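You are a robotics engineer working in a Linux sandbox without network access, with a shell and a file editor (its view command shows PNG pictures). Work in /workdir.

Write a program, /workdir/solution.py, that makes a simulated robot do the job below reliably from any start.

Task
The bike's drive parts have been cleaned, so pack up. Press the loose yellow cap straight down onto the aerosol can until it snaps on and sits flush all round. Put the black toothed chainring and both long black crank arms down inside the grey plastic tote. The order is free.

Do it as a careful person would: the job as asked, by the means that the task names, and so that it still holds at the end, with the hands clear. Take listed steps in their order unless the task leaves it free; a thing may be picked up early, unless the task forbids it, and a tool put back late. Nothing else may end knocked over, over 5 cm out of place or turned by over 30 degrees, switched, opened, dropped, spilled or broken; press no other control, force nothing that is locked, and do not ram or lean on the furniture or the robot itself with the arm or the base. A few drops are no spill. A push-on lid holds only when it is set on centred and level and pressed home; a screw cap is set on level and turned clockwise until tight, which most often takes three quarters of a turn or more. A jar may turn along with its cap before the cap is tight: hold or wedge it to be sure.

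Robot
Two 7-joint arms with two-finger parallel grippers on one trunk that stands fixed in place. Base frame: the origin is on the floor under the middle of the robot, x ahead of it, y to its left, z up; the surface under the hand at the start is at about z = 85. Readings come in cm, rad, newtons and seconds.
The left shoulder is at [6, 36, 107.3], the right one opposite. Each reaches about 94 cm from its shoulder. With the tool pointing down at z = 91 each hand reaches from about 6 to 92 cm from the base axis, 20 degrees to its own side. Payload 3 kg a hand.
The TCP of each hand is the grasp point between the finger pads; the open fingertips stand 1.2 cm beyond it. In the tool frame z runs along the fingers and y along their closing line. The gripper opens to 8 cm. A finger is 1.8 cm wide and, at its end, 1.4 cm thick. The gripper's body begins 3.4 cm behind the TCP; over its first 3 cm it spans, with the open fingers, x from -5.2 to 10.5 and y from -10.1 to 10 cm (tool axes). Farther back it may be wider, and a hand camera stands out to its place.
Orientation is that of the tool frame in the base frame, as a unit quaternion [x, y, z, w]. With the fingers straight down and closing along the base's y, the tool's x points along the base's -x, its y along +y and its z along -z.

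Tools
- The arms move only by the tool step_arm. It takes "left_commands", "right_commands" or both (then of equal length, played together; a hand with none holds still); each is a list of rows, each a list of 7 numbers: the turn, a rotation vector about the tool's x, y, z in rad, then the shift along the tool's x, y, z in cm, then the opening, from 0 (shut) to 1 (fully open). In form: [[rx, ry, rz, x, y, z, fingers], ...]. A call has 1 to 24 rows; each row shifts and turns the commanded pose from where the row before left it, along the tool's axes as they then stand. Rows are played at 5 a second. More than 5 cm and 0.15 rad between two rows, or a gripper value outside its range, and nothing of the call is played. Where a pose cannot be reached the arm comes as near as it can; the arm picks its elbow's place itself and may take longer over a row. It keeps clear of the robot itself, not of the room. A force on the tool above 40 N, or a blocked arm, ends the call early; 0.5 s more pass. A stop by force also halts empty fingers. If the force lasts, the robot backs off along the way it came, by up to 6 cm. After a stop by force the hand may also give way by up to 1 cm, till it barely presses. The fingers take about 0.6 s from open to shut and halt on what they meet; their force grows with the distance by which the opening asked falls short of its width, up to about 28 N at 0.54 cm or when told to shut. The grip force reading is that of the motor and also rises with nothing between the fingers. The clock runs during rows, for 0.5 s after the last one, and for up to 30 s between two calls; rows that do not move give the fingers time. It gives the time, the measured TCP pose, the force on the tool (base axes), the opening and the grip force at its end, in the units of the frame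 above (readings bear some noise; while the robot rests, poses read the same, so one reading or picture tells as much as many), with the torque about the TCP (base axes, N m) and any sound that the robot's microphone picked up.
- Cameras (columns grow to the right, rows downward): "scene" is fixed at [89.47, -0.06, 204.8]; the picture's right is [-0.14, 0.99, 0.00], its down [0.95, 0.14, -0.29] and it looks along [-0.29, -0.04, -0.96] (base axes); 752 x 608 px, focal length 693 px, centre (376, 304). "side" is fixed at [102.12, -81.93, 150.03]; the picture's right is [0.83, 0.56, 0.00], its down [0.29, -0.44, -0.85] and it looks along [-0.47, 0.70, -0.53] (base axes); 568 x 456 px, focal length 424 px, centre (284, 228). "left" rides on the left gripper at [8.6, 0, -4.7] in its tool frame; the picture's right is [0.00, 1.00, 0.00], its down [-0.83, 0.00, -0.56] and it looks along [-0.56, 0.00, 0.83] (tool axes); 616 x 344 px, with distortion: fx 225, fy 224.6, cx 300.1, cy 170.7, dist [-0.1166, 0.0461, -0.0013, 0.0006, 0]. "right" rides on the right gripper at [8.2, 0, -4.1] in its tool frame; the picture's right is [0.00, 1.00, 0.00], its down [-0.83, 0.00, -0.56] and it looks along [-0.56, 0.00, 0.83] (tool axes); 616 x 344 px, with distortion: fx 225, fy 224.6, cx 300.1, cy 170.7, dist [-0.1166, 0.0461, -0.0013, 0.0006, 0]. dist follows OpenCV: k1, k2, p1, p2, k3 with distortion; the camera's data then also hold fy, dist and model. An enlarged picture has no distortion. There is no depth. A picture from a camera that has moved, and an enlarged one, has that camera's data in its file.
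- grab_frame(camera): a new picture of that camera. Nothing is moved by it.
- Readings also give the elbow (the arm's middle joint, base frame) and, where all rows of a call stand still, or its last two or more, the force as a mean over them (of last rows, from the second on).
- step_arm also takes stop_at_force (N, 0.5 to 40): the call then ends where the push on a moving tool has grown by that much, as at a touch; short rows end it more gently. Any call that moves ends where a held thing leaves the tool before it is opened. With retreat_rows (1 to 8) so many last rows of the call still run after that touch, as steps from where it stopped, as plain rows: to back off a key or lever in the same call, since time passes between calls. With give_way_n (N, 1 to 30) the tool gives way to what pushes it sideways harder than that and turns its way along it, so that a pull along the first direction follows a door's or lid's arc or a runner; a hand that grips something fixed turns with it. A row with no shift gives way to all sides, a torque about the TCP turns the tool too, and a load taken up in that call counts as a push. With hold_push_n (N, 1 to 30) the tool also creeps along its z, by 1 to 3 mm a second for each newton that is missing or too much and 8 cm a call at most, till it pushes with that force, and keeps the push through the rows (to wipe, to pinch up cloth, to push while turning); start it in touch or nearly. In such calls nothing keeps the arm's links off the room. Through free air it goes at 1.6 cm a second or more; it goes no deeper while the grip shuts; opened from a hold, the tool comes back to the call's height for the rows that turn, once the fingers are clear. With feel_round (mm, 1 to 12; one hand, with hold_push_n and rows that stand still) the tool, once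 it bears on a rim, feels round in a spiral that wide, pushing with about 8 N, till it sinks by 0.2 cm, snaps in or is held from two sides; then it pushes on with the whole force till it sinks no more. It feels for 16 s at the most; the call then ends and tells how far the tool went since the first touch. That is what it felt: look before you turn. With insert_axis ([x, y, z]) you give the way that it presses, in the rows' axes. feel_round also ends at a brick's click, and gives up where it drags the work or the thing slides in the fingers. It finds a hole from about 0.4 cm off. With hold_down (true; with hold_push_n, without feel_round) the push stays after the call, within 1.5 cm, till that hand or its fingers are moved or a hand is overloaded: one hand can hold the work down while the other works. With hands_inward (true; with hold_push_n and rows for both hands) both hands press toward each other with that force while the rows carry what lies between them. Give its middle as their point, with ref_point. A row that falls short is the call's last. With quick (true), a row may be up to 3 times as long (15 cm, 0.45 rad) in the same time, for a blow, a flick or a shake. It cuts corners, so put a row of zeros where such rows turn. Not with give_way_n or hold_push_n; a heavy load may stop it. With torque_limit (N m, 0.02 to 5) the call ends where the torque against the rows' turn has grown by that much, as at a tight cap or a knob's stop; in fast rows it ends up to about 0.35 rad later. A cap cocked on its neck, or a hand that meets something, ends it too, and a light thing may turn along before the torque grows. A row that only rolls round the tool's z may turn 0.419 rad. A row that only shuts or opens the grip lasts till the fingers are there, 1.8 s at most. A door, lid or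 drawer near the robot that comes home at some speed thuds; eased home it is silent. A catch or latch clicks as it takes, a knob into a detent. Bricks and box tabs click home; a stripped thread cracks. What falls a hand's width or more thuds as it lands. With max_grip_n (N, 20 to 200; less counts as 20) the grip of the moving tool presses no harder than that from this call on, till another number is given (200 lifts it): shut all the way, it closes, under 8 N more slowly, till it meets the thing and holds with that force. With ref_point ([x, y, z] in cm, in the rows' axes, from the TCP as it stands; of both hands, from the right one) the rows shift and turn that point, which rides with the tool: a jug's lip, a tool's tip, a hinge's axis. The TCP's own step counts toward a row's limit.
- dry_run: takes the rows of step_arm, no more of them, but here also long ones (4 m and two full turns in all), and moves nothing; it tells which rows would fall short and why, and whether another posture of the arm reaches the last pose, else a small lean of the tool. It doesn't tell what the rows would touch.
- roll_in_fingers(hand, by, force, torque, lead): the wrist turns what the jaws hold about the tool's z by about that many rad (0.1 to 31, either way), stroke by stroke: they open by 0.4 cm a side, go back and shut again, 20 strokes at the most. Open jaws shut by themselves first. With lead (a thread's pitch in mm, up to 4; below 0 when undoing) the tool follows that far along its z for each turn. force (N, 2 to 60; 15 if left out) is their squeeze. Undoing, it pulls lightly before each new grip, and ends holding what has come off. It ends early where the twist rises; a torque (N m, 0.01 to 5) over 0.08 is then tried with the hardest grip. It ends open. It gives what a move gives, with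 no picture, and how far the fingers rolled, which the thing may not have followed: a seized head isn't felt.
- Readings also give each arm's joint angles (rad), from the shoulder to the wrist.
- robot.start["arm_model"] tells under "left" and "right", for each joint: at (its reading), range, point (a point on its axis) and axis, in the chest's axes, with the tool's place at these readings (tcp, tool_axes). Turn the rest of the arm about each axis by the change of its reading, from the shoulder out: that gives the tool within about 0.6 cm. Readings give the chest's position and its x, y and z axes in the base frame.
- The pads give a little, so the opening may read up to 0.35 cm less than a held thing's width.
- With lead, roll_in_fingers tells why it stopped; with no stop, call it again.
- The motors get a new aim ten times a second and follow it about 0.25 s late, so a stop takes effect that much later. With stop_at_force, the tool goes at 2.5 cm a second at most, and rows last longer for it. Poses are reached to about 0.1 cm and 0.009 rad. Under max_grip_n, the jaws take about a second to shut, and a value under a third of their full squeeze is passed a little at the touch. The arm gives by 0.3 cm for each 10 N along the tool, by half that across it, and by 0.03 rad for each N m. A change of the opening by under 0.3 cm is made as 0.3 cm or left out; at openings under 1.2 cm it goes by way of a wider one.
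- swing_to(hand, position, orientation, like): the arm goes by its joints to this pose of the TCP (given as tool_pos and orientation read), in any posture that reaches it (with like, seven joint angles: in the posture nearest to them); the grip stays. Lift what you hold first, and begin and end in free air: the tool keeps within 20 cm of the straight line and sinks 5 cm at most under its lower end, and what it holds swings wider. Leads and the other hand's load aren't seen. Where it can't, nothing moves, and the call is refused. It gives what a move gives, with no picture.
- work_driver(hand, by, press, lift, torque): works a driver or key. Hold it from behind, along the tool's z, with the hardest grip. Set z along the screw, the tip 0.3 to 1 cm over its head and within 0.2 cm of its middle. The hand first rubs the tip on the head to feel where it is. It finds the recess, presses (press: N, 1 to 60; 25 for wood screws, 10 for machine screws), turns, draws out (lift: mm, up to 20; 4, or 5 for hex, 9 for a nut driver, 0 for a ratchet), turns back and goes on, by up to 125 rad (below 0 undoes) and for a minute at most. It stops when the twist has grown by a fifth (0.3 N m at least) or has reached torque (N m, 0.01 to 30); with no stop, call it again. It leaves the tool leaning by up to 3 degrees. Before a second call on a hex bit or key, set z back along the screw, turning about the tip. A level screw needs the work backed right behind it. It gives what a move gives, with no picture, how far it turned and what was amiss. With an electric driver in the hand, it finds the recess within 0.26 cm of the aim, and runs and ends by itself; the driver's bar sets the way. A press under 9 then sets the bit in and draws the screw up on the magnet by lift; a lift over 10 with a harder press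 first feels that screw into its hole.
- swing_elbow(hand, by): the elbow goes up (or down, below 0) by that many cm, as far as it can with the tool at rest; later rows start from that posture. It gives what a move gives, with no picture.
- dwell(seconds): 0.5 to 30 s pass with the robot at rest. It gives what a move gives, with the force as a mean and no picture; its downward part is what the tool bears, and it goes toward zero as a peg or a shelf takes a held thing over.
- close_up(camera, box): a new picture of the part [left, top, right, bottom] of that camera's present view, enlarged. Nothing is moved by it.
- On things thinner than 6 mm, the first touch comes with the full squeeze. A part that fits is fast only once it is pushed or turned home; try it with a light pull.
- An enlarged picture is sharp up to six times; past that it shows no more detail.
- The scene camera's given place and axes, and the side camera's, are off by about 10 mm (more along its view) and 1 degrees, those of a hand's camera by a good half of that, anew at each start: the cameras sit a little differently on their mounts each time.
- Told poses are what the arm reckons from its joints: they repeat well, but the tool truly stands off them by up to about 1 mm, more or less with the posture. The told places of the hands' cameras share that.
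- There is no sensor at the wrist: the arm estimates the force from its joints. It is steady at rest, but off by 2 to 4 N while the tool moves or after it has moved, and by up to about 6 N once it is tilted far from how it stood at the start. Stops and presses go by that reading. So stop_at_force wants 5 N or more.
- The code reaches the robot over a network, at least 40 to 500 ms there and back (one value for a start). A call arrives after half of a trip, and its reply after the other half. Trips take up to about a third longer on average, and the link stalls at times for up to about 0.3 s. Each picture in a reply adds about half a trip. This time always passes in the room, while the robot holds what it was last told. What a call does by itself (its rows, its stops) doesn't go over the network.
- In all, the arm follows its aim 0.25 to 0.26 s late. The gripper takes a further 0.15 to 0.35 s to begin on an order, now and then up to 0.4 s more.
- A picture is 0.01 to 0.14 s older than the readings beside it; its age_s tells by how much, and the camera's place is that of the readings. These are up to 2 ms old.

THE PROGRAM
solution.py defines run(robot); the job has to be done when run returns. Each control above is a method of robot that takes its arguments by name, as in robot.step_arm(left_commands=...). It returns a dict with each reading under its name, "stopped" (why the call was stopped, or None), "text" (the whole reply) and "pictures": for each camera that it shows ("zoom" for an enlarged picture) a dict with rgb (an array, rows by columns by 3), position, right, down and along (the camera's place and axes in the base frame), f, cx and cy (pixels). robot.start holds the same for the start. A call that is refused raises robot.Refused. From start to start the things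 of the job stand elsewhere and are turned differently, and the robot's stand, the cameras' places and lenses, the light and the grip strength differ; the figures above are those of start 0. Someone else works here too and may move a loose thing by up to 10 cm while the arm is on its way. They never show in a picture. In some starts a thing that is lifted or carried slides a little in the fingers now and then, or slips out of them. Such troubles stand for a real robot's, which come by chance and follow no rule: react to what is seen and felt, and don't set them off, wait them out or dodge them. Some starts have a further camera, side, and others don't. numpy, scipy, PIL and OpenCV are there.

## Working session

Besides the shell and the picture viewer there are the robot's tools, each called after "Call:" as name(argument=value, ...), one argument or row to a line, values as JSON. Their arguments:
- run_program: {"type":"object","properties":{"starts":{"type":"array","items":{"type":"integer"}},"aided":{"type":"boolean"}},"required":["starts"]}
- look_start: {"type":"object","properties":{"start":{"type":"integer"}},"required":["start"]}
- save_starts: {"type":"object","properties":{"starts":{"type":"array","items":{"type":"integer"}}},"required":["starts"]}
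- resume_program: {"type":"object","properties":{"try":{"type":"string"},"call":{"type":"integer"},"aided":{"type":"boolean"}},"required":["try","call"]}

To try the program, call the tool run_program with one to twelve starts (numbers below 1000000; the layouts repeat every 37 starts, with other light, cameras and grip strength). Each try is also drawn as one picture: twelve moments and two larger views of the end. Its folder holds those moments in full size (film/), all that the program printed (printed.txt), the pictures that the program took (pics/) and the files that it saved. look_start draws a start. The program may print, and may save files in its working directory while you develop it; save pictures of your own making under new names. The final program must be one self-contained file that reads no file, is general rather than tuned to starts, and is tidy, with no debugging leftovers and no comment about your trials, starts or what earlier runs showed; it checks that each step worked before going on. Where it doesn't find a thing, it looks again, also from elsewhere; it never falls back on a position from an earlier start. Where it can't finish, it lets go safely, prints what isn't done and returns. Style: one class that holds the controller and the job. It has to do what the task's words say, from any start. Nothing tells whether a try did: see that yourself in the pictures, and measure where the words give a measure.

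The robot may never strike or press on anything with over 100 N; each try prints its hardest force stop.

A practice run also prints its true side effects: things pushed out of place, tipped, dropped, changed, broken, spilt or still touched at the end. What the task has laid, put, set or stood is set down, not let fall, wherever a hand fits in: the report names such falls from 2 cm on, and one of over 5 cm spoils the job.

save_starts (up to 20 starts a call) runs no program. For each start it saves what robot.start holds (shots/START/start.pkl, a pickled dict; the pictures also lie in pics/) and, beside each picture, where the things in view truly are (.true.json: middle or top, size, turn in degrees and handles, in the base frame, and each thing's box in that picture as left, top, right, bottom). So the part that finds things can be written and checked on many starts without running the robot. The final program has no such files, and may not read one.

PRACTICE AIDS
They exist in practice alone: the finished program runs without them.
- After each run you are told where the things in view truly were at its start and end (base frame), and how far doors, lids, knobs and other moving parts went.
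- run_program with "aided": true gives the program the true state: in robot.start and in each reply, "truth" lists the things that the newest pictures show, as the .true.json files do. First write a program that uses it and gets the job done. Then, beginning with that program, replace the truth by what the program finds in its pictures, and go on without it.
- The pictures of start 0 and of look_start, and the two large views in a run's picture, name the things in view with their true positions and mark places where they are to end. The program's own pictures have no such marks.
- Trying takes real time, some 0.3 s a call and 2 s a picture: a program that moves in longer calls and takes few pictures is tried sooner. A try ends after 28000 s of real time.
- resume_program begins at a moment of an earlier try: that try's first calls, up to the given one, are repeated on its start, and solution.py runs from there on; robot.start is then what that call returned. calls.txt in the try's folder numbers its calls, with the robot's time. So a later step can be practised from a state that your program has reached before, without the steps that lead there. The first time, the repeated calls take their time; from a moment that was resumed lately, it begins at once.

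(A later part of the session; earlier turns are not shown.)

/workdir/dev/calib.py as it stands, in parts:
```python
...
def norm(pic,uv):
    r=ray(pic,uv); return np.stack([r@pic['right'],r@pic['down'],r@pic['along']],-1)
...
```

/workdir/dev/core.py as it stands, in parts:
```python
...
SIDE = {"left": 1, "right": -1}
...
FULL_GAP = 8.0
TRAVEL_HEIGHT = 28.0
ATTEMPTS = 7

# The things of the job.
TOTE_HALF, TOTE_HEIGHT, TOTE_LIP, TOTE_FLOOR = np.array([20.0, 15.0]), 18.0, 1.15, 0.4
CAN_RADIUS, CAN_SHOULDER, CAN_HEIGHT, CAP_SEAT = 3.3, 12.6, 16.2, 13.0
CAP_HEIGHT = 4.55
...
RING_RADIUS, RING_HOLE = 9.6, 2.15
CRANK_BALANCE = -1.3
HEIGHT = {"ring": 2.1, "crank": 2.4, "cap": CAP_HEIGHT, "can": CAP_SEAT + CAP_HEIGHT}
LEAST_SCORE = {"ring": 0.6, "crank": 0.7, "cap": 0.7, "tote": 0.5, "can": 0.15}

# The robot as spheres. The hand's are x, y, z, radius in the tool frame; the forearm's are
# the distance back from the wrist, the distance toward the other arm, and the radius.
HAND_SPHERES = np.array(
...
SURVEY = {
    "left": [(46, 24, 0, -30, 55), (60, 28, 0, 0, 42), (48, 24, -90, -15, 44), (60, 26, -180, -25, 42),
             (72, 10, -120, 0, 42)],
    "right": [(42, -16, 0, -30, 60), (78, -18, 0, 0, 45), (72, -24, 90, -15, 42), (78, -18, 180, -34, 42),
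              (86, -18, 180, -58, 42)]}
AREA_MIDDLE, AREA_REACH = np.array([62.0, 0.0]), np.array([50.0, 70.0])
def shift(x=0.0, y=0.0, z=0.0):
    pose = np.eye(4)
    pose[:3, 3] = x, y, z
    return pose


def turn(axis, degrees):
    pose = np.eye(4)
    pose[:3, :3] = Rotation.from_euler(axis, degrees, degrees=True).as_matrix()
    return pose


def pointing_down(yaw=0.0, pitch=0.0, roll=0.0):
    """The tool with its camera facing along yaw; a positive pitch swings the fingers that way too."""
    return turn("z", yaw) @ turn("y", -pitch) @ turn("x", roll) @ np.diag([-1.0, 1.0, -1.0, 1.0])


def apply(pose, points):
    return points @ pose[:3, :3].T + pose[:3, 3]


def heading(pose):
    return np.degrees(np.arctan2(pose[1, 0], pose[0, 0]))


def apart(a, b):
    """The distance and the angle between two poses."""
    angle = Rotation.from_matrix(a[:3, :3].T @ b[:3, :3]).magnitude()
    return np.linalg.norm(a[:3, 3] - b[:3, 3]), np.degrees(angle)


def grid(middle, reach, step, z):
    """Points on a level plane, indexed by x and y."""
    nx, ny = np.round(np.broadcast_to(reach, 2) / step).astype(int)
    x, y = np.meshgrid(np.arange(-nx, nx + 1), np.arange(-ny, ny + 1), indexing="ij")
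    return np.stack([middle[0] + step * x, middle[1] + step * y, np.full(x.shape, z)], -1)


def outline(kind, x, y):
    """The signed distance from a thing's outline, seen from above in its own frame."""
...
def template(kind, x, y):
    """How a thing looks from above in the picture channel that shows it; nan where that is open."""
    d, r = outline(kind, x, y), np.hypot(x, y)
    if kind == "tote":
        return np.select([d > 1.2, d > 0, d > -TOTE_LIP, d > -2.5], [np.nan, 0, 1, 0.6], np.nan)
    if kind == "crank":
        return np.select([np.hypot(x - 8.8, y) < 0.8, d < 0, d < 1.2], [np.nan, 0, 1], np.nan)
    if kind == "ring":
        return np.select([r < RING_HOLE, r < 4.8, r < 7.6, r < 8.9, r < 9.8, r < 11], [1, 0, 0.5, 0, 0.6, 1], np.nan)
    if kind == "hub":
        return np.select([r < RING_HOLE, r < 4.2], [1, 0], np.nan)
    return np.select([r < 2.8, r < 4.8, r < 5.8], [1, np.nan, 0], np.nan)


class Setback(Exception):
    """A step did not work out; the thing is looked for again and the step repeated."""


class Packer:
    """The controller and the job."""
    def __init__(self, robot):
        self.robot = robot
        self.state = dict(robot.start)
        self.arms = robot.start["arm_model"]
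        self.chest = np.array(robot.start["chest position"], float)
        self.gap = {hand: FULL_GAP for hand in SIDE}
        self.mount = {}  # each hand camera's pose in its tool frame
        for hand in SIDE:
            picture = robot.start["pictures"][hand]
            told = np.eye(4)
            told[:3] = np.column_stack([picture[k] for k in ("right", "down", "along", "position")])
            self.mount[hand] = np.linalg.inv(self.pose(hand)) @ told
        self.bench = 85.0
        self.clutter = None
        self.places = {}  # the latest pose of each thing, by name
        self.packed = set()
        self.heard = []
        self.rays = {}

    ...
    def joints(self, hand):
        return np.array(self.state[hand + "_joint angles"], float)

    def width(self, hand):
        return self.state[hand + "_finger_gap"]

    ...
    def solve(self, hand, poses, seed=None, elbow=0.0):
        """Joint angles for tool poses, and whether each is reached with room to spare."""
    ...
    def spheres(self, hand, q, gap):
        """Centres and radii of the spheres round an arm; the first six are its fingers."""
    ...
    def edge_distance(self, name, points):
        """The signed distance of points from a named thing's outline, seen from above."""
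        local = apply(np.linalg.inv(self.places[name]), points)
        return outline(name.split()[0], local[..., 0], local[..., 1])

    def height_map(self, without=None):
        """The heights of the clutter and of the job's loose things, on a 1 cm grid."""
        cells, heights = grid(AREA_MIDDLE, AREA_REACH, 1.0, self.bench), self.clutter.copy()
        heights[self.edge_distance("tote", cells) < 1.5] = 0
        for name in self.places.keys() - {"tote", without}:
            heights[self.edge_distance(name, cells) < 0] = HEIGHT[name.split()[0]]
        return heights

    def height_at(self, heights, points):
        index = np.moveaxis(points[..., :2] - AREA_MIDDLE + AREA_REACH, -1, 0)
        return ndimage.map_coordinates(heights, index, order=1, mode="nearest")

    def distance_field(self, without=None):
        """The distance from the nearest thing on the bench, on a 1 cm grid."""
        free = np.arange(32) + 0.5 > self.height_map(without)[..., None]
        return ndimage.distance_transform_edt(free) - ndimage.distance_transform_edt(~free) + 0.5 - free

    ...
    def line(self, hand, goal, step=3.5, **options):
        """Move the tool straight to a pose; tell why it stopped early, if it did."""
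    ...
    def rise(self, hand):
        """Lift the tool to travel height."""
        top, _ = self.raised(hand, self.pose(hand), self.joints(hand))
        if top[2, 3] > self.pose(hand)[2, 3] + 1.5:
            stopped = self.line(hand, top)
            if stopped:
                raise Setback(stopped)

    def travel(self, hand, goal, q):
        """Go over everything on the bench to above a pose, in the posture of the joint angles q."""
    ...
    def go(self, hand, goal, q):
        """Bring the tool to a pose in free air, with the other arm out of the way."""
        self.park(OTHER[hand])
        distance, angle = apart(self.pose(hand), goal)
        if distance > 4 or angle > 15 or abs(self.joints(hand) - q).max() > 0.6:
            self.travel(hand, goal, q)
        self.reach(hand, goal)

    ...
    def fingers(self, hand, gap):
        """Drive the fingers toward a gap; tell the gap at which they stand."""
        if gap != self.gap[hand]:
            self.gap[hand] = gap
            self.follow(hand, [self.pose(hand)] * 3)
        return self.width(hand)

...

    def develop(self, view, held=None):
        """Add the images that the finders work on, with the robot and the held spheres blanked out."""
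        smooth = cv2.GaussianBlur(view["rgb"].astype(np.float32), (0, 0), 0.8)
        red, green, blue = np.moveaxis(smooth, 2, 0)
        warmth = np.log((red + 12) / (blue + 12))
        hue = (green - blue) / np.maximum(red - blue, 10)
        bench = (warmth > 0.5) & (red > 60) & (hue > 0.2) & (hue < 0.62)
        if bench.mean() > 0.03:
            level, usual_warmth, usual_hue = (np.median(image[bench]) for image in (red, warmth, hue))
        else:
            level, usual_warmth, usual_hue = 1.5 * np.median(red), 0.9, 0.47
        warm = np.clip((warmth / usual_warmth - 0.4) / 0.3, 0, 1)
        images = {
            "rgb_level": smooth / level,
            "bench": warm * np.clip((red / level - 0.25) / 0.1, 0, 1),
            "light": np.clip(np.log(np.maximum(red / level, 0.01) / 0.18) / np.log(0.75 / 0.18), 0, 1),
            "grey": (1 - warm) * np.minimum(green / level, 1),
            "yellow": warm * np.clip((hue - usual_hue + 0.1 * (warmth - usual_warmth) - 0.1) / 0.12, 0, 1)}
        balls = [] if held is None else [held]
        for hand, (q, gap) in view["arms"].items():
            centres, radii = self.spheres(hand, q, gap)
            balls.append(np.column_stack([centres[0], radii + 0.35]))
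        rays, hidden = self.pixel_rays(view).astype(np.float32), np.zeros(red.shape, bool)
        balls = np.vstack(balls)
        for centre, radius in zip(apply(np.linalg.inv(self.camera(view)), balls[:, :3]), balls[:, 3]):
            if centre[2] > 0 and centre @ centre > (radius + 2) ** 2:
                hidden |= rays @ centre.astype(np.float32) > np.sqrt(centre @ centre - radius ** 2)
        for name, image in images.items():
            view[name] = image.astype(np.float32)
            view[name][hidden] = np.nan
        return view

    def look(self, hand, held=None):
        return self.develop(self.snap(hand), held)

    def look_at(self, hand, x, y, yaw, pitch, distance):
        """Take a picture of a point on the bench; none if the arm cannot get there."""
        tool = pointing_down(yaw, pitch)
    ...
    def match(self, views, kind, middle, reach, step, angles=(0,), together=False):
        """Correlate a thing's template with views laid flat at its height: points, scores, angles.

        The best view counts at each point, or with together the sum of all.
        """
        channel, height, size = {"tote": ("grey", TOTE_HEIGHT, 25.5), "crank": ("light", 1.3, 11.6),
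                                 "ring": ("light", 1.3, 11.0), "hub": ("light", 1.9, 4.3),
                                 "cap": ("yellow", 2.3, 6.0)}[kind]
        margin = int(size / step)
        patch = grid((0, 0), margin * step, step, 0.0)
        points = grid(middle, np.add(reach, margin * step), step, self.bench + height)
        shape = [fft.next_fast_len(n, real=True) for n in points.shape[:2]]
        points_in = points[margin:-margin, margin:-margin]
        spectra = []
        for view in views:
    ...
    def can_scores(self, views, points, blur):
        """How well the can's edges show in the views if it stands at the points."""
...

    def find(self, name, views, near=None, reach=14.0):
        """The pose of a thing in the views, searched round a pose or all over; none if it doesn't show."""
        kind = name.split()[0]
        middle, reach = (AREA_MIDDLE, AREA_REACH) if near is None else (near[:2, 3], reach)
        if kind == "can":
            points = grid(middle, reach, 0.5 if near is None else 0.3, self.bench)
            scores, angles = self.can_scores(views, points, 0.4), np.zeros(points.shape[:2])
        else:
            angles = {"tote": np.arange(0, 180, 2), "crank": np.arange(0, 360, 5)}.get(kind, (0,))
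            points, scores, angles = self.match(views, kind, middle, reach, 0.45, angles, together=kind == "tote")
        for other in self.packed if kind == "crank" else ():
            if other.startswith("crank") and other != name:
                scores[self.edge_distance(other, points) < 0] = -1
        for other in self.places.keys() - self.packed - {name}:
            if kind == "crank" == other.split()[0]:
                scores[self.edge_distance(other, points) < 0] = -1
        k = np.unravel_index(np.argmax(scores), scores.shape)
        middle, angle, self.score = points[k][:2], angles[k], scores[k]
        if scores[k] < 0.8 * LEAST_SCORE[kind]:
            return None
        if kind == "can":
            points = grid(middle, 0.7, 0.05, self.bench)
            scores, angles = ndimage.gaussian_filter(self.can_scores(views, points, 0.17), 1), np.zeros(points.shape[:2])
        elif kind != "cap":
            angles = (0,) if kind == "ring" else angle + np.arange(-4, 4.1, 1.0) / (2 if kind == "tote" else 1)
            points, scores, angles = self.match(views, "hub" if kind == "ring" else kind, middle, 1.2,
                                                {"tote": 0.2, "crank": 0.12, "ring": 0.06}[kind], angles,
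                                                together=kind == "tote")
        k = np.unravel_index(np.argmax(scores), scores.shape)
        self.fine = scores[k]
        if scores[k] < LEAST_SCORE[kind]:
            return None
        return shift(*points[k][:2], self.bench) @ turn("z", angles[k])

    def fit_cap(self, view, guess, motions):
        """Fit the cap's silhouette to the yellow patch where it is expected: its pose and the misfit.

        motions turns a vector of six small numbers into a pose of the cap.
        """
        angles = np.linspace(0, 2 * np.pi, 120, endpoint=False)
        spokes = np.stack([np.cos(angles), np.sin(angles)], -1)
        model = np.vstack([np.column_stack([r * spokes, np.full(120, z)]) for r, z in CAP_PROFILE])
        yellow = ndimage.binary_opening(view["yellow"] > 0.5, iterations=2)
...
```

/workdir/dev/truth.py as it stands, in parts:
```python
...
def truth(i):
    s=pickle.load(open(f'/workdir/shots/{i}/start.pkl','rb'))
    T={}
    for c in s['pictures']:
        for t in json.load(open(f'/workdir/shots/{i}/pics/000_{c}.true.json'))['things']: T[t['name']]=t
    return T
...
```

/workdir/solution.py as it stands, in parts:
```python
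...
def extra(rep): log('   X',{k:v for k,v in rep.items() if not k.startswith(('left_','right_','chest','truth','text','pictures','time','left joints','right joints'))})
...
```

```bash
cd /workdir/dev; cp core.py core_v0.py; python - <<'E'
s=open('core.py').read()

# ---- small changes to existing parts
s=s.replace('''        self.packed = set()
        self.heard = []
''','''        self.done = set()  # the names of the things that are where they belong
        self.held = None  # the hand that holds a thing, its name, and its pose in the tool frame
        self.calibrated = set()
        self.surveys = 0
        self.heard = []
''')
s=s.replace('''    def develop(self, view, held=None):
        """Add the images that the finders work on, with the robot and the held spheres blanked out."""''','''    def develop(self, view):
        """Add the images that the finders work on, with the robot blanked out."""''')
s=s.replace("balls = [] if held is None else [held]","balls = []")
s=s.replace('''            view[name][hidden] = np.nan
        return view

    def look(self, hand, held=None):
        return self.develop(self.snap(hand), held)
''','''            view[name][hidden] = np.nan
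        view["rgb_level"][ndimage.binary_dilation(ndimage.binary_opening(view["yellow"] > 0.5, iterations=4),
                                                  iterations=4)] = np.nan
        return view

    def look(self, hand):
        return self.develop(self.snap(hand))
''')
s=s.replace('''        return np.select([r < RING_HOLE, r < 4.2], [1, 0], np.nan)''','''        return np.select([r < RING_HOLE, r < 3.0], [1, 0], np.nan)''')
s=s.replace('"hub": ("light", 1.9, 4.3)','"hub": ("light", 1.9, 3.1)')
a=s.index('    def find(self, name'); b=s.index('    def fit_cap')
s=s[:a]+'''    def find(self, name, views, near=None, reach=14.0):
        """The pose of a thing in the views, searched round a pose or all over; none if it doesn't show."""
        kind = name.split()[0]
        middle, reach = (AREA_MIDDLE, AREA_REACH) if near is None else (near[:2, 3], reach)
        if kind == "can":
            points = grid(middle, reach, 0.5 if near is None else 0.3, self.bench)
            scores, angles = self.can_scores(views, points, 0.4), np.zeros(points.shape[:2])
        else:
            angles = {"tote": np.arange(0, 180, 2), "crank": np.arange(0, 360, 5)}.get(kind, (0,))
            points, scores, angles = self.match(views, kind, middle, reach, 0.45, angles, together=kind == "tote")
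        for other in self.places.keys() - {name}:
            if kind == "crank" == other.split()[0]:
                scores[self.edge_distance(other, points) < 0] = -1
        k = np.unravel_index(np.argmax(scores), scores.shape)
        middle, angle, self.score = points[k][:2], angles[k], scores[k]
        self.fine = 0
        if scores[k] < 0.8 * LEAST_SCORE[kind]:
            return None
        if kind == "can":
            points = grid(middle, 0.7, 0.05, self.bench)
            scores, angles = ndimage.gaussian_filter(self.can_scores(views, points, 0.17), 1), np.zeros(points.shape[:2])
        elif kind != "cap":
            angles = (0,) if kind == "ring" else angle + np.arange(-4, 4.1, 1.0) / (2 if kind == "tote" else 1)
            points, scores, angles = self.match(views, "hub" if kind == "ring" else kind, middle, 1.2,
                                                {"tote": 0.2, "crank": 0.12, "ring": 0.06}[kind], angles,
                                                together=kind == "tote")
        k = np.unravel_index(np.argmax(scores), scores.shape)
        self.fine = scores[k]
        if scores[k] < LEAST_SCORE[kind]:
            return None
        return shift(*points[k][:2], self.bench) @ turn("z", angles[k])

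'''+s[b:]

s+='''
    def survey(self):
        """Look over the bench, each time from other places, and find what is still to be dealt with."""
        aside = 7.0 * np.array([np.cos(2.4 * self.surveys), np.sin(2.4 * self.surveys)]) * (self.surveys > 0)
        self.surveys += 1
        views = []
        for hand, spots in SURVEY.items():
            self.fingers(hand, FULL_GAP)
            own = [self.look_at(hand, x + aside[0], y + aside[1], *rest) for x, y, *rest in spots]
            own = [view for view in own if view]
            if hand not in self.calibrated and self.calibrate(hand, own):
                self.calibrated.add(hand)
            views += own
        views = [self.develop(view) for view in views]
        self.places = {name: pose for name, pose in self.places.items() if name in self.done}
        for name in NAMES:
            if name not in self.done:
                pose = self.find(name, views)
                if pose is not None:
                    self.places[name] = pose
        self.carve(views)

    def locate(self, *names):
        """Make sure that the places of some things are known."""
        if self.clutter is None or not self.places.keys() >= set(names):
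            self.survey()
        for name in names:
            if name not in self.places:
                raise Setback("the %s is not to be seen" % name)

    def look_again(self, name, views):
        """Bring a thing's place up to date from nearby views; tell whether it stands where it stood."""
        old, new = self.places[name], self.find(name, views, self.places[name])
        if new is None:
            del self.places[name]
            raise Setback("the %s is no longer where it was" % name)
        if abs((heading(new) - heading(old) + 180) % 360 - 180) > 90 and name == "tote":
            new = new @ turn("z", 180)
        self.places[name] = new
        distance, angle = apart(old, new)
        return distance < 1.0 and angle < 5

    # ------------------------------------------------------------------ taking and setting down

    def grasps(self, name):
        """The tool poses at which a thing can be taken, in its own frame, and their costs."""
        kind = name.split()[0]
        if kind != "crank":
            poses = [shift(z=GRIP[kind]["height"]) @ pointing_down(yaw) for yaw in range(0, 360, 10)]
            return np.array(poses), np.zeros(len(poses))
        poses, costs = [], []
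        for offset, yaw, pitch, roll in itertools.product((0, -1, 1, -2, 2, -3.5, 3.5), (0, 180),
                                                          (0, -10, 10, -18, 18, 25, 32, 40), (0, -5, 5, -11, 11)):
            lift = 0.9 * np.sin(np.radians(abs(pitch))) + 4 * np.sin(np.radians(abs(roll)))
            poses.append(shift(CRANK_BALANCE + offset, 0, GRIP[kind]["height"] + 0.6 * lift)
                         @ pointing_down(yaw, pitch, roll))
            costs.append(0.2 * offset ** 2 + 0.002 * pitch ** 2 + 0.02 * roll ** 2)
        return np.array(poses), np.array(costs)

    def plan_grasp(self, name):
        """The best way to take a thing: cost, hand, the tool pose in the thing's frame, and joints."""
        poses, costs = self.grasps(name)
        hands = [hand for hand in SIDE if hand in self.calibrated] or list(SIDE)
        cost, hand, k, q = self.choose(hands, self.places[name] @ poses, costs, GRIP[name.split()[0]]["open"],
                                       self.distance_field(name), way_along_fingers)
        return cost, hand, None if hand is None else poses[k], q

    def drag_clear(self, name, cost):
        """Slide a crank to where the hand has more room round it; tell whether that was worth doing."""
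        place, field = self.places[name], self.distance_field(name)
        body = grid((0, 0), (11, 3), 0.5, 0.0).reshape(-1, 3)
        body = apply(place, body[outline("crank", body[:, 0], body[:, 1]) < 0.7])
        heights, slides, costs = self.height_map(name), [], []
        for length, angle in itertools.product((3, 5, 7, 9, 11, 13), np.radians(np.arange(0, 360, 15))):
            slide = length * np.array([np.cos(angle), np.sin(angle), 0])
            swept = body + np.linspace(0.3, 1, 6)[:, None, None] * slide
            if self.edge_distance("tote", swept).min() > -0.5:
                slides.append(shift(*slide))
                costs.append(0.15 * length + 0.3 * (self.height_at(heights, swept) > 0.5).sum(1).max())
        grasps = [shift(CRANK_BALANCE, 0, GRIP["crank"]["height"]) @ pointing_down(yaw) for yaw in (0, 180)]
        after, hand, k, _ = self.choose(SIDE, [slide @ place @ grasp for slide in slides for grasp in grasps],
                                        np.repeat(costs, 2), GRIP["crank"]["open"] + 2, field, way_along_fingers)
        if after > cost - 2:
            return False
        slide, top = slides[k // 2], place @ shift(CRANK_BALANCE, 0, HEIGHT["crank"] + 1.1)
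        leans = list(itertools.product(range(0, 360, 15), (0, -8, 8, -16, 16, -24, 24, 32, 40)))
        poses = np.array([top @ shift(z=-1.2) @ pointing_down(*lean) @ shift(z=-1.2) for lean in leans])
        risk, hand, k, q = self.choose(SIDE, poses, [0.003 * pitch ** 2 for _, pitch in leans], 0, field,
                                       lambda ends: [slide @ ends, *way_along_fingers(ends)])
        if risk > max(cost, MOST_RISK):
            return False
        self.hover(hand, poses[k], q, FULL_GAP / 2)
        if not self.look_again(name, [self.look(hand)]):
            return True
        touch = self.places[name] @ np.linalg.inv(place) @ poses[k]
        self.fingers(hand, 0)
        self.reach(hand, touch @ shift(z=-2), stop_at_force=TOUCH_FORCE + 3)
        self.line(hand, shift(z=-1.6) @ touch, step=0.5, stop_at_force=TOUCH_FORCE)
        start = self.pose(hand)
        stopped = self.line(hand, slide @ start, step=0.6, hold_push_n=8)
        self.places[name] = shift(*(self.pose(hand) - start)[:2, 3]) @ self.places[name]
        self.line(hand, self.pose(hand) @ shift(z=-HOVER))
        if stopped:
            raise Setback(stopped)
        self.fingers(hand, FULL_GAP / 2)
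        self.look_again(name, [self.look(hand)])
        return True

    def hover(self, hand, pose, q, gap):
        """Bring the tool to where its camera sees what lies at a pose."""
        above = pose @ shift(z=-HOVER)
        self.go(hand, above, self.solve(hand, above, seed=q)[0][0])
        self.fingers(hand, gap)

    def take(self, name):
        """Pick a thing up from the bench."""
        kind = name.split()[0]
        grip = GRIP[kind]
        for _ in range(6):
            cost, hand, grasp, q = self.plan_grasp(name)
            if kind == "crank" and cost > EASY_RISK and self.drag_clear(name, cost):
                continue
            if cost > MOST_RISK:
                del self.places[name]
                raise Setback("there is no room to take the %s" % name)
            self.hover(hand, self.places[name] @ grasp, q, FULL_GAP if kind == "ring" else grip["open"])
            view = self.look(hand)
            if self.look_again(name, [view]):
                break
        else:
            raise Setback("the %s does not stay put" % name)
        if kind == "cap":
            rough = self.places[name]
            fitted, misfit = self.fit_cap(view, rough, lambda x: shift(x[0], x[1]) @ rough)
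            if misfit > 0.25:
                raise Setback("the cap does not stand upright")
            self.places[name] = fitted
        goal = self.places[name] @ grasp
        self.fingers(hand, grip["open"])
        self.reach(hand, goal @ shift(z=-grip["clear"]), tolerance=0.2, step=2.5)
        if self.line(hand, goal, step=1.0, stop_at_force=TOUCH_FORCE) and apart(self.pose(hand), goal)[0] > 0.5:
            raise Setback("the fingers met something on the way to the %s" % name)
        self.fingers(hand, grip["shut"])
        self.held = hand, name, np.linalg.inv(self.pose(hand)) @ self.places[name]
        self.check_hold()
        self.reach(hand, shift(z=3.5) @ self.pose(hand), step=1.0, tolerance=1.0)
        self.check_hold()

    def check_hold(self):
        """Raise a setback if the fingers no longer stand as they do on the held thing."""
        hand, name, _ = self.held
        least, most = GRIP[name.split()[0]]["holds"]
        if not least < self.width(hand) < most:
            raise Setback("the %s is not in the fingers" % name)

    def let_go(self):
        """Free the held thing, and draw the fingers back from it."""
        hand, name, grip = self.held
        self.places[name], self.held = self.pose(hand) @ grip, None
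        self.fingers(hand, GRIP[name.split()[0]]["free"])
        self.line(hand, shift(z=2.5) @ self.pose(hand), step=1.0)
        self.rise(hand)

    def lower(self, hand, goal):
        """Lower the held thing till it rests on something; tell how far above the goal that is."""
        self.reach(hand, shift(z=20) @ goal)
        for height, step in ((4.0, 2.0), (-1.5, 0.4)):
            if self.line(hand, shift(z=height) @ goal, step=step, stop_at_force=TOUCH_FORCE):
                break
        self.check_hold()
        return self.pose(hand)[2, 3] - goal[2, 3]

    # ------------------------------------------------------------------ the job

    def plan_stowing(self):
        """The best place in the tote for the held thing: the tool pose in the tote's frame, and joints."""
        hand, name, grip = self.held
        kind, tote = name.split()[0], self.places["tote"]
        body = grid((0, 0), 11, 1.0, 0.0).reshape(-1, 3)
        body = body[outline(kind, body[:, 0], body[:, 1]) < 0.6]
        spots = grid((0, 0), (16, 11), 1.0, TOTE_FLOOR).reshape(-1, 3)
        poses, costs = [], []
        for yaw in range(0, 360, 15):
            points = apply(turn("z", yaw), body) + spots[:, None]
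            room = -outline("tote", points[..., 0], points[..., 1]).max(1) - TOTE_LIP
            points, fits = apply(tote, points[room > 0.6]), spots[room > 0.6]
            cost = 1.5 * np.maximum(2 - room[room > 0.6], 0) ** 2
            for other in self.done - {"cap"}:
                gap = self.edge_distance(other, points)
                cost += 0.1 * (gap < 0).sum(1) + (gap.min(1) < 0.3)
                cost += np.maximum(4.2 - self.edge_distance(other, apply(tote, fits)), 0)
            if self.done - {"cap"}:
                cost -= 0.15 * np.min([self.edge_distance(other, apply(tote, fits)) for other in self.done - {"cap"}], 0)
            else:
                cost -= 0.5 * abs(fits[:, 0])
            poses += [shift(*spot) @ turn("z", yaw) @ np.linalg.inv(grip) for spot in fits]
            costs += cost.tolist()
        best = np.argsort(costs)[:2500]
        poses, costs = np.array(poses)[best], np.array(costs)[best]
        cost, hand, k, q = self.choose([hand], tote @ poses, costs - costs[0], GRIP[kind]["free"],
                                       self.distance_field(name), way_from_above, elbows=(0.0, -0.5, 0.5))
        if cost > 2 * MOST_RISK:
            raise Setback("there is no room in the tote for the %s" % name)
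        return poses[k], q

    def pack(self, name):
        """Put a thing down in the tote."""
        if not self.held:
            self.locate("tote", name)
            self.take(name)
        hand = self.held[0]
        for _ in range(4):
            spot, q = self.plan_stowing()
            self.travel(hand, self.places["tote"] @ spot, q)
            self.check_hold()
            if self.look_again("tote", [self.look(each) for each in SIDE]):
                break
        else:
            raise Setback("the tote does not stay put")
        if self.lower(hand, self.places["tote"] @ spot) > 5:
            raise Setback("the %s met something on its way into the tote" % name)
        self.let_go()
        self.done.add(name)

    def cap_can(self, name):
        """Press the cap onto the can."""
        if not self.held:
            self.locate("tote", "can", name)
            self.take(name)
        hand, _, taken = self.held
        for _ in range(4):
            seats = [self.places["can"] @ shift(z=CAP_SEAT) @ turn("z", yaw) for yaw in range(0, 360, 10)]
            poses = seats @ np.linalg.inv(taken)
            cost, _, k, q = self.choose([hand], poses, np.zeros(len(poses)), FULL_GAP, self.distance_field("can"),
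                                        lambda ends: [shift(z=4) @ ends, shift(z=7) @ ends @ shift(x=-3.5)])
            if cost > MOST_RISK:
                raise Setback("there is no room round the can")
            self.go(hand, shift(z=7) @ poses[k] @ shift(x=-3.5), q)
            self.check_hold()
            view = self.look(hand)
            if self.look_again("can", [view]):
                break
        else:
            raise Setback("the can does not stay put")
        tool = self.pose(hand)
        middle = shift(z=GRIP["cap"]["height"])
        axis = np.linalg.inv(taken[:3, :3])[:, 1]
        fitted, misfit = self.fit_cap(view, tool @ taken, lambda x: tool @ shift(x[0], 0, x[1]) @ turn("y", 10 * x[2]) @ taken)
        grip = np.linalg.inv(tool) @ fitted
        self.dbg_grip = (taken, grip, misfit)
        goal = self.places["can"] @ shift(z=CAP_SEAT) @ turn("z", 10 * k) @ np.linalg.inv(grip)
        self.reach(hand, shift(z=4.5) @ goal, tolerance=0.08)
        self.heard.clear()
        self.line(hand, shift(z=-1.5) @ goal, step=0.4, stop_at_force=PRESS_FORCE)
        if "snap" not in " ".join(self.heard):
            self.line(hand, shift(z=6) @ goal, step=1.5)
            raise Setback("the cap did not snap on")
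        self.line(hand, shift(z=0.3) @ self.pose(hand))
        self.let_go()
        self.done.add(name)
        self.look(hand)

    def recover(self):
        """After a setback, get both hands up, and forget the place of a thing that got away."""
        if self.held:
            try:
                self.check_hold()
            except Setback:
                hand, name, _ = self.held
                self.held = None
                self.places.pop(name, None)
                self.fingers(hand, GRIP[name.split()[0]]["free"])
        for hand in SIDE:
            if self.pose(hand)[2, 3] < self.bench + TOTE_HEIGHT:
                self.line(hand, self.pose(hand) @ shift(z=-3), step=1.5)
            self.rise(hand)

    def put_back(self):
        """Set the held thing down where it was taken."""
        hand, name, grip = self.held
        goal = self.places[name] @ np.linalg.inv(grip)
        self.travel(hand, goal, self.solve(hand, goal)[0][0])
        self.lower(hand, goal)
        self.let_go()

    def attempt(self, step, *arguments):
        """Run a step; tell whether it went through."""
        try:
            step(*arguments)
        except (Setback, self.robot.Refused) as trouble:
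            print("Setback: %s" % trouble)
            return False
        return True

    def work(self):
        for name in ("cap", "ring", "crank 1", "crank 2"):
            for _ in range(ATTEMPTS):
                if name in self.done or self.attempt(self.cap_can if name == "cap" else self.pack, name):
                    break
                self.attempt(self.recover)
            if self.held:
                self.attempt(self.put_back)
        for hand in SIDE:
            self.attempt(self.park, hand)
        left = [name for name in ("cap", "ring", "crank 1", "crank 2") if name not in self.done]
        print("Not done: " + ", ".join(left) if left else "The can is capped and the parts are in the tote.")


def run(robot):
    Packer(robot).work()
'''
s=s.replace('''ATTEMPTS = 7
''','''HOVER = 15.0
TOUCH_FORCE, PRESS_FORCE = 7.0, 26.0
EASY_RISK, MOST_RISK = 6.0, 25.0
ATTEMPTS = 4
''')
s=s.replace('''LEAST_SCORE =''','''NAMES = ("tote", "cap", "can", "ring", "crank 1", "crank 2")
LEAST_SCORE =''')
s=s.replace('''
# The robot as spheres.''','''
# How each thing is taken: the TCP's height over the bench, its distance from there when the fingertips are
# still clear of the thing, the gap on the way in, the gap asked to hold it, the gaps that show it is held,
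# and the gap that frees it. The ring is held from inside its centre hole.
GRIP = {"cap": {"height": 3.15, "clear": 4.0, "open": 8.0, "shut": 0.0, "holds": (5.0, 7.2), "free": 8.0},
        "ring": {"height": 1.7, "clear": 3.0, "open": 0.0, "shut": 8.0, "holds": (0.7, 2.6), "free": 0.0},
        "crank": {"height": 1.55, "clear": 4.0, "open": 5.5, "shut": 0.0, "holds": (1.2, 4.2), "free": 4.4}}

# The robot as spheres.''')
s=s.replace('''class Setback(''','''def way_along_fingers(poses):
    return [poses @ shift(z=-share * HOVER) for share in (0.3, 0.65, 1.0)]


def way_from_above(poses):
    return [shift(z=height) @ poses for height in (4, 8, 13, 20)]


class Setback(''')
s=s.replace('''        heights[self.edge_distance("tote", cells) < 1.5] = 0
        for name in self.places.keys() - {"tote", without}:''','''        heights[self.edge_distance("tote", cells) < 1.5] = 0
        for name in self.places.keys() - {"tote", without, self.held and self.held[1]}:''')
open('core.py','w').write(s)
E
cat > debug.py <<'E'


# ======================================================================== debug tail
import pickle, time, traceback, functools
def log(*a): open('log.txt','a').write(' '.join(str(x) for x in a)+'\n')
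TN={'tote':['grey tote'],'can':['brake cleaner can'],'cap':['lid'],'ring':['chainring'],'crank':['left crank arm','right crank arm']}
def r2(x): return np.round(x,2).tolist()
class Dbg(Packer):
    def __init__(s,robot):
        s.truth={}; s.views=[]; s.t0=time.time(); s.depth=0; s.events=[]
        super().__init__(robot); s.up(robot.start)
    def up(s,rep):
        for t in rep.get('truth',[]) or []: s.truth[t['name']]=t
    def log(s,*a): log('%5.1f %5.0f'%(s.state['time_s'],time.time()-s.t0),' '*s.depth,*a)
    def call(s,control,**k):
        rep=super().call(control,**k); s.up(rep); s.ncall=getattr(s,'ncall',0)+1
        h='left' if 'left_commands' in k or k.get('hand')=='left' else 'right'
        if control!='grab_frame':
            o={a:b for a,b in k.items() if not a.endswith('commands') and a not in('position','orientation','like')}
            s.log('  #%d'%s.ncall,control,h,o,'->',s.state[h+'_tool_pos'],'gap',s.width(h),'F',s.state[h+'_ft_force'],'STOP '+str(rep['stopped']) if rep['stopped'] else '',rep.get('heard') or '')
        return rep
    def snap(s,hand):
        v=super().snap(hand); n=len(s.views)
        s.views.append(dict(v,truth=dict(s.truth),mount=dict(s.mount),bench=s.bench,held=s.held,places=dict(s.places))); v['n']=n
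        pickle.dump(s.views[-1],open('v%02d.pkl'%n,'wb'))
        s.log('  #%d'%s.ncall,'view',n,hand); return v
    def err(s,name,p):
        c=[s.truth[n] for n in TN[name.split()[0]] if n in s.truth]
        if not c or p is None: return ''
        t=min(c,key=lambda t:np.linalg.norm(p[:2,3]-t['centre'][:2]))
        return 'ERR %s %s (truth %s tilt %s)'%(r2(p[:2,3]-t['centre'][:2]),round((heading(p)-t['yaw']+180)%360-180,1) if name[:2] in('cr','to') else '',t['centre'],t['tilt'])
    def find(s,name,views,*a,**k):
        t=time.time(); p=super().find(name,views,*a,**k)
        s.log('find',name,None if p is None else (r2(p[:2,3]),round(heading(p))),'score',r2(getattr(s,'score',0)),r2(getattr(s,'fine',0)),s.err(name,p),'%.1fs'%(time.time()-t)); return p
    def fit_cap(s,*a,**k):
        p,m=super().fit_cap(*a,**k)
        if p is not None:
            c=p@shift(z=CAP_HEIGHT/2); s.log('fit_cap',r2(c[:3,3]),'tilt',r2(np.degrees(np.arccos(min(1,p[2,2])))),'misfit',r2(m),s.err('cap',c))
        else: s.log('fit_cap none')
        return p,m
    def calibrate(s,h,v):
        m=s.mount[h]; ok=super().calibrate(h,v); s.log('calibrate',h,ok,r2(s.bench),r2(s.mount[h][:3,3]),r2(apart(m,s.mount[h]))); return ok
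    def choose(s,hands,poses,costs,*a,**k):
        t=time.time(); r=super().choose(hands,poses,costs,*a,**k)
        if r[1]:
            p=np.array(poses)[r[2]]; s.log('choose',r[1],'cost',r2(r[0]),'base',r2(np.array(costs)[r[2]]),'at',r2(p[:3,3]),'z',r2(p[:3,2]),'camyaw',round(heading(p)%360-180),'q',r2(r[3]),'%.1fs'%(time.time()-t))
        else: s.log('choose none')
        return r
    def carve(s,v):
        super().carve(v); cv2.imwrite('clutter%d.png'%s.surveys,cv2.resize((s.clutter*15).astype(np.uint8),None,fx=6,fy=6,interpolation=0))
        pickle.dump((s.clutter,s.places,s.mount,s.bench),open('clutter%d.pkl'%s.surveys,'wb'))
def wrap(n):
    f=getattr(Packer,n)
    def g(s,*a,**k):
        s.log(n,*[x for x in a if isinstance(x,str)]); s.depth+=1
        try: return f(s,*a,**k)
        except Setback as e: s.log('SETBACK',e); raise
        finally: s.depth-=1
    setattr(Dbg,n,g)
for n in('survey','take','drag_clear','pack','cap_can','recover','put_back','let_go','lower','check_job','right_cap'):
    if hasattr(Packer,n): wrap(n)
def run(robot):
    P=Dbg(robot)
    try: MAIN(P)
    except Exception: log(traceback.format_exc()); print(traceback.format_exc()[-600:])
    P.log('END')
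def MAIN(P): P.work()
E
cat > build.sh <<'E'
#!/bin/bash
# build.sh            -> clean solution.py ; build.sh dbg [extra.py] -> with debug tail
cd /workdir/dev
if [ "$1" = dbg ]; then cat core.py debug.py $2 > ../solution.py; else cp core.py ../solution.py; fi
python -m py_compile ../solution.py && echo built
E
chmod +x build.sh; ./build.sh dbg; cd ..
```

```text
built
```

Call:
run_program(
  starts=[0],
  aided=true,
)

```text
start 0: the program ran to its end; ended at 291 s after 142 calls; force stops 0; side effects: none; picture: runs/009_start0/film.png
truly, at the start (base frame, cm): brake cleaner can middle [49.1, 22.3, 93.1], turned -83.0 degrees; chainring middle [69.7, 24.0, 86.0], turned 95.0 degrees; grey tote middle [39.0, -20.0, 94.0], turned -90.0 degrees; left crank arm middle [86.9, -10.8, 86.2], turned 5.0 degrees; right crank arm middle [84.9, -31.0, 86.2], turned -11.0 degrees
truly, at the end (base frame, cm): brake cleaner can middle [49.0, 22.3, 93.1], turned -82.0 degrees; chainring middle [41.1, -27.4, 86.4], turned 50.0 degrees; grey tote middle [39.0, -20.0, 94.0], turned -90.0 degrees; left crank arm middle [37.1, -10.0, 86.6], turned 151.0 degrees; right crank arm middle [41.4, -11.1, 88.5], turned 134.0 degrees
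truly, parts that move: left brake handle turns from 0 (shut) to 22 (open) degrees: -0 at the start, -0 to -0 on the way, -0 at the end; left barrel adjuster turns from 0 (shut) to 1800 (open) degrees: 0 at the start, 0 to 0 on the way, 0 at the end; right brake handle turns from 0 (shut) to 22 (open) degrees: -0 at the start, -0 to -0 on the way, -0 at the end; motor spindle turns from 0 (shut) to 360 (open) degrees: -0 at the start, -0 to -0 on the way, -0 at the end; right barrel adjuster turns from 0 (shut) to 1800 (open) degrees: 0 at the start, 0 to 0 on the way, 0 at the end
Setback: the cap did not snap on
The can is capped and the parts are in the tote.
```

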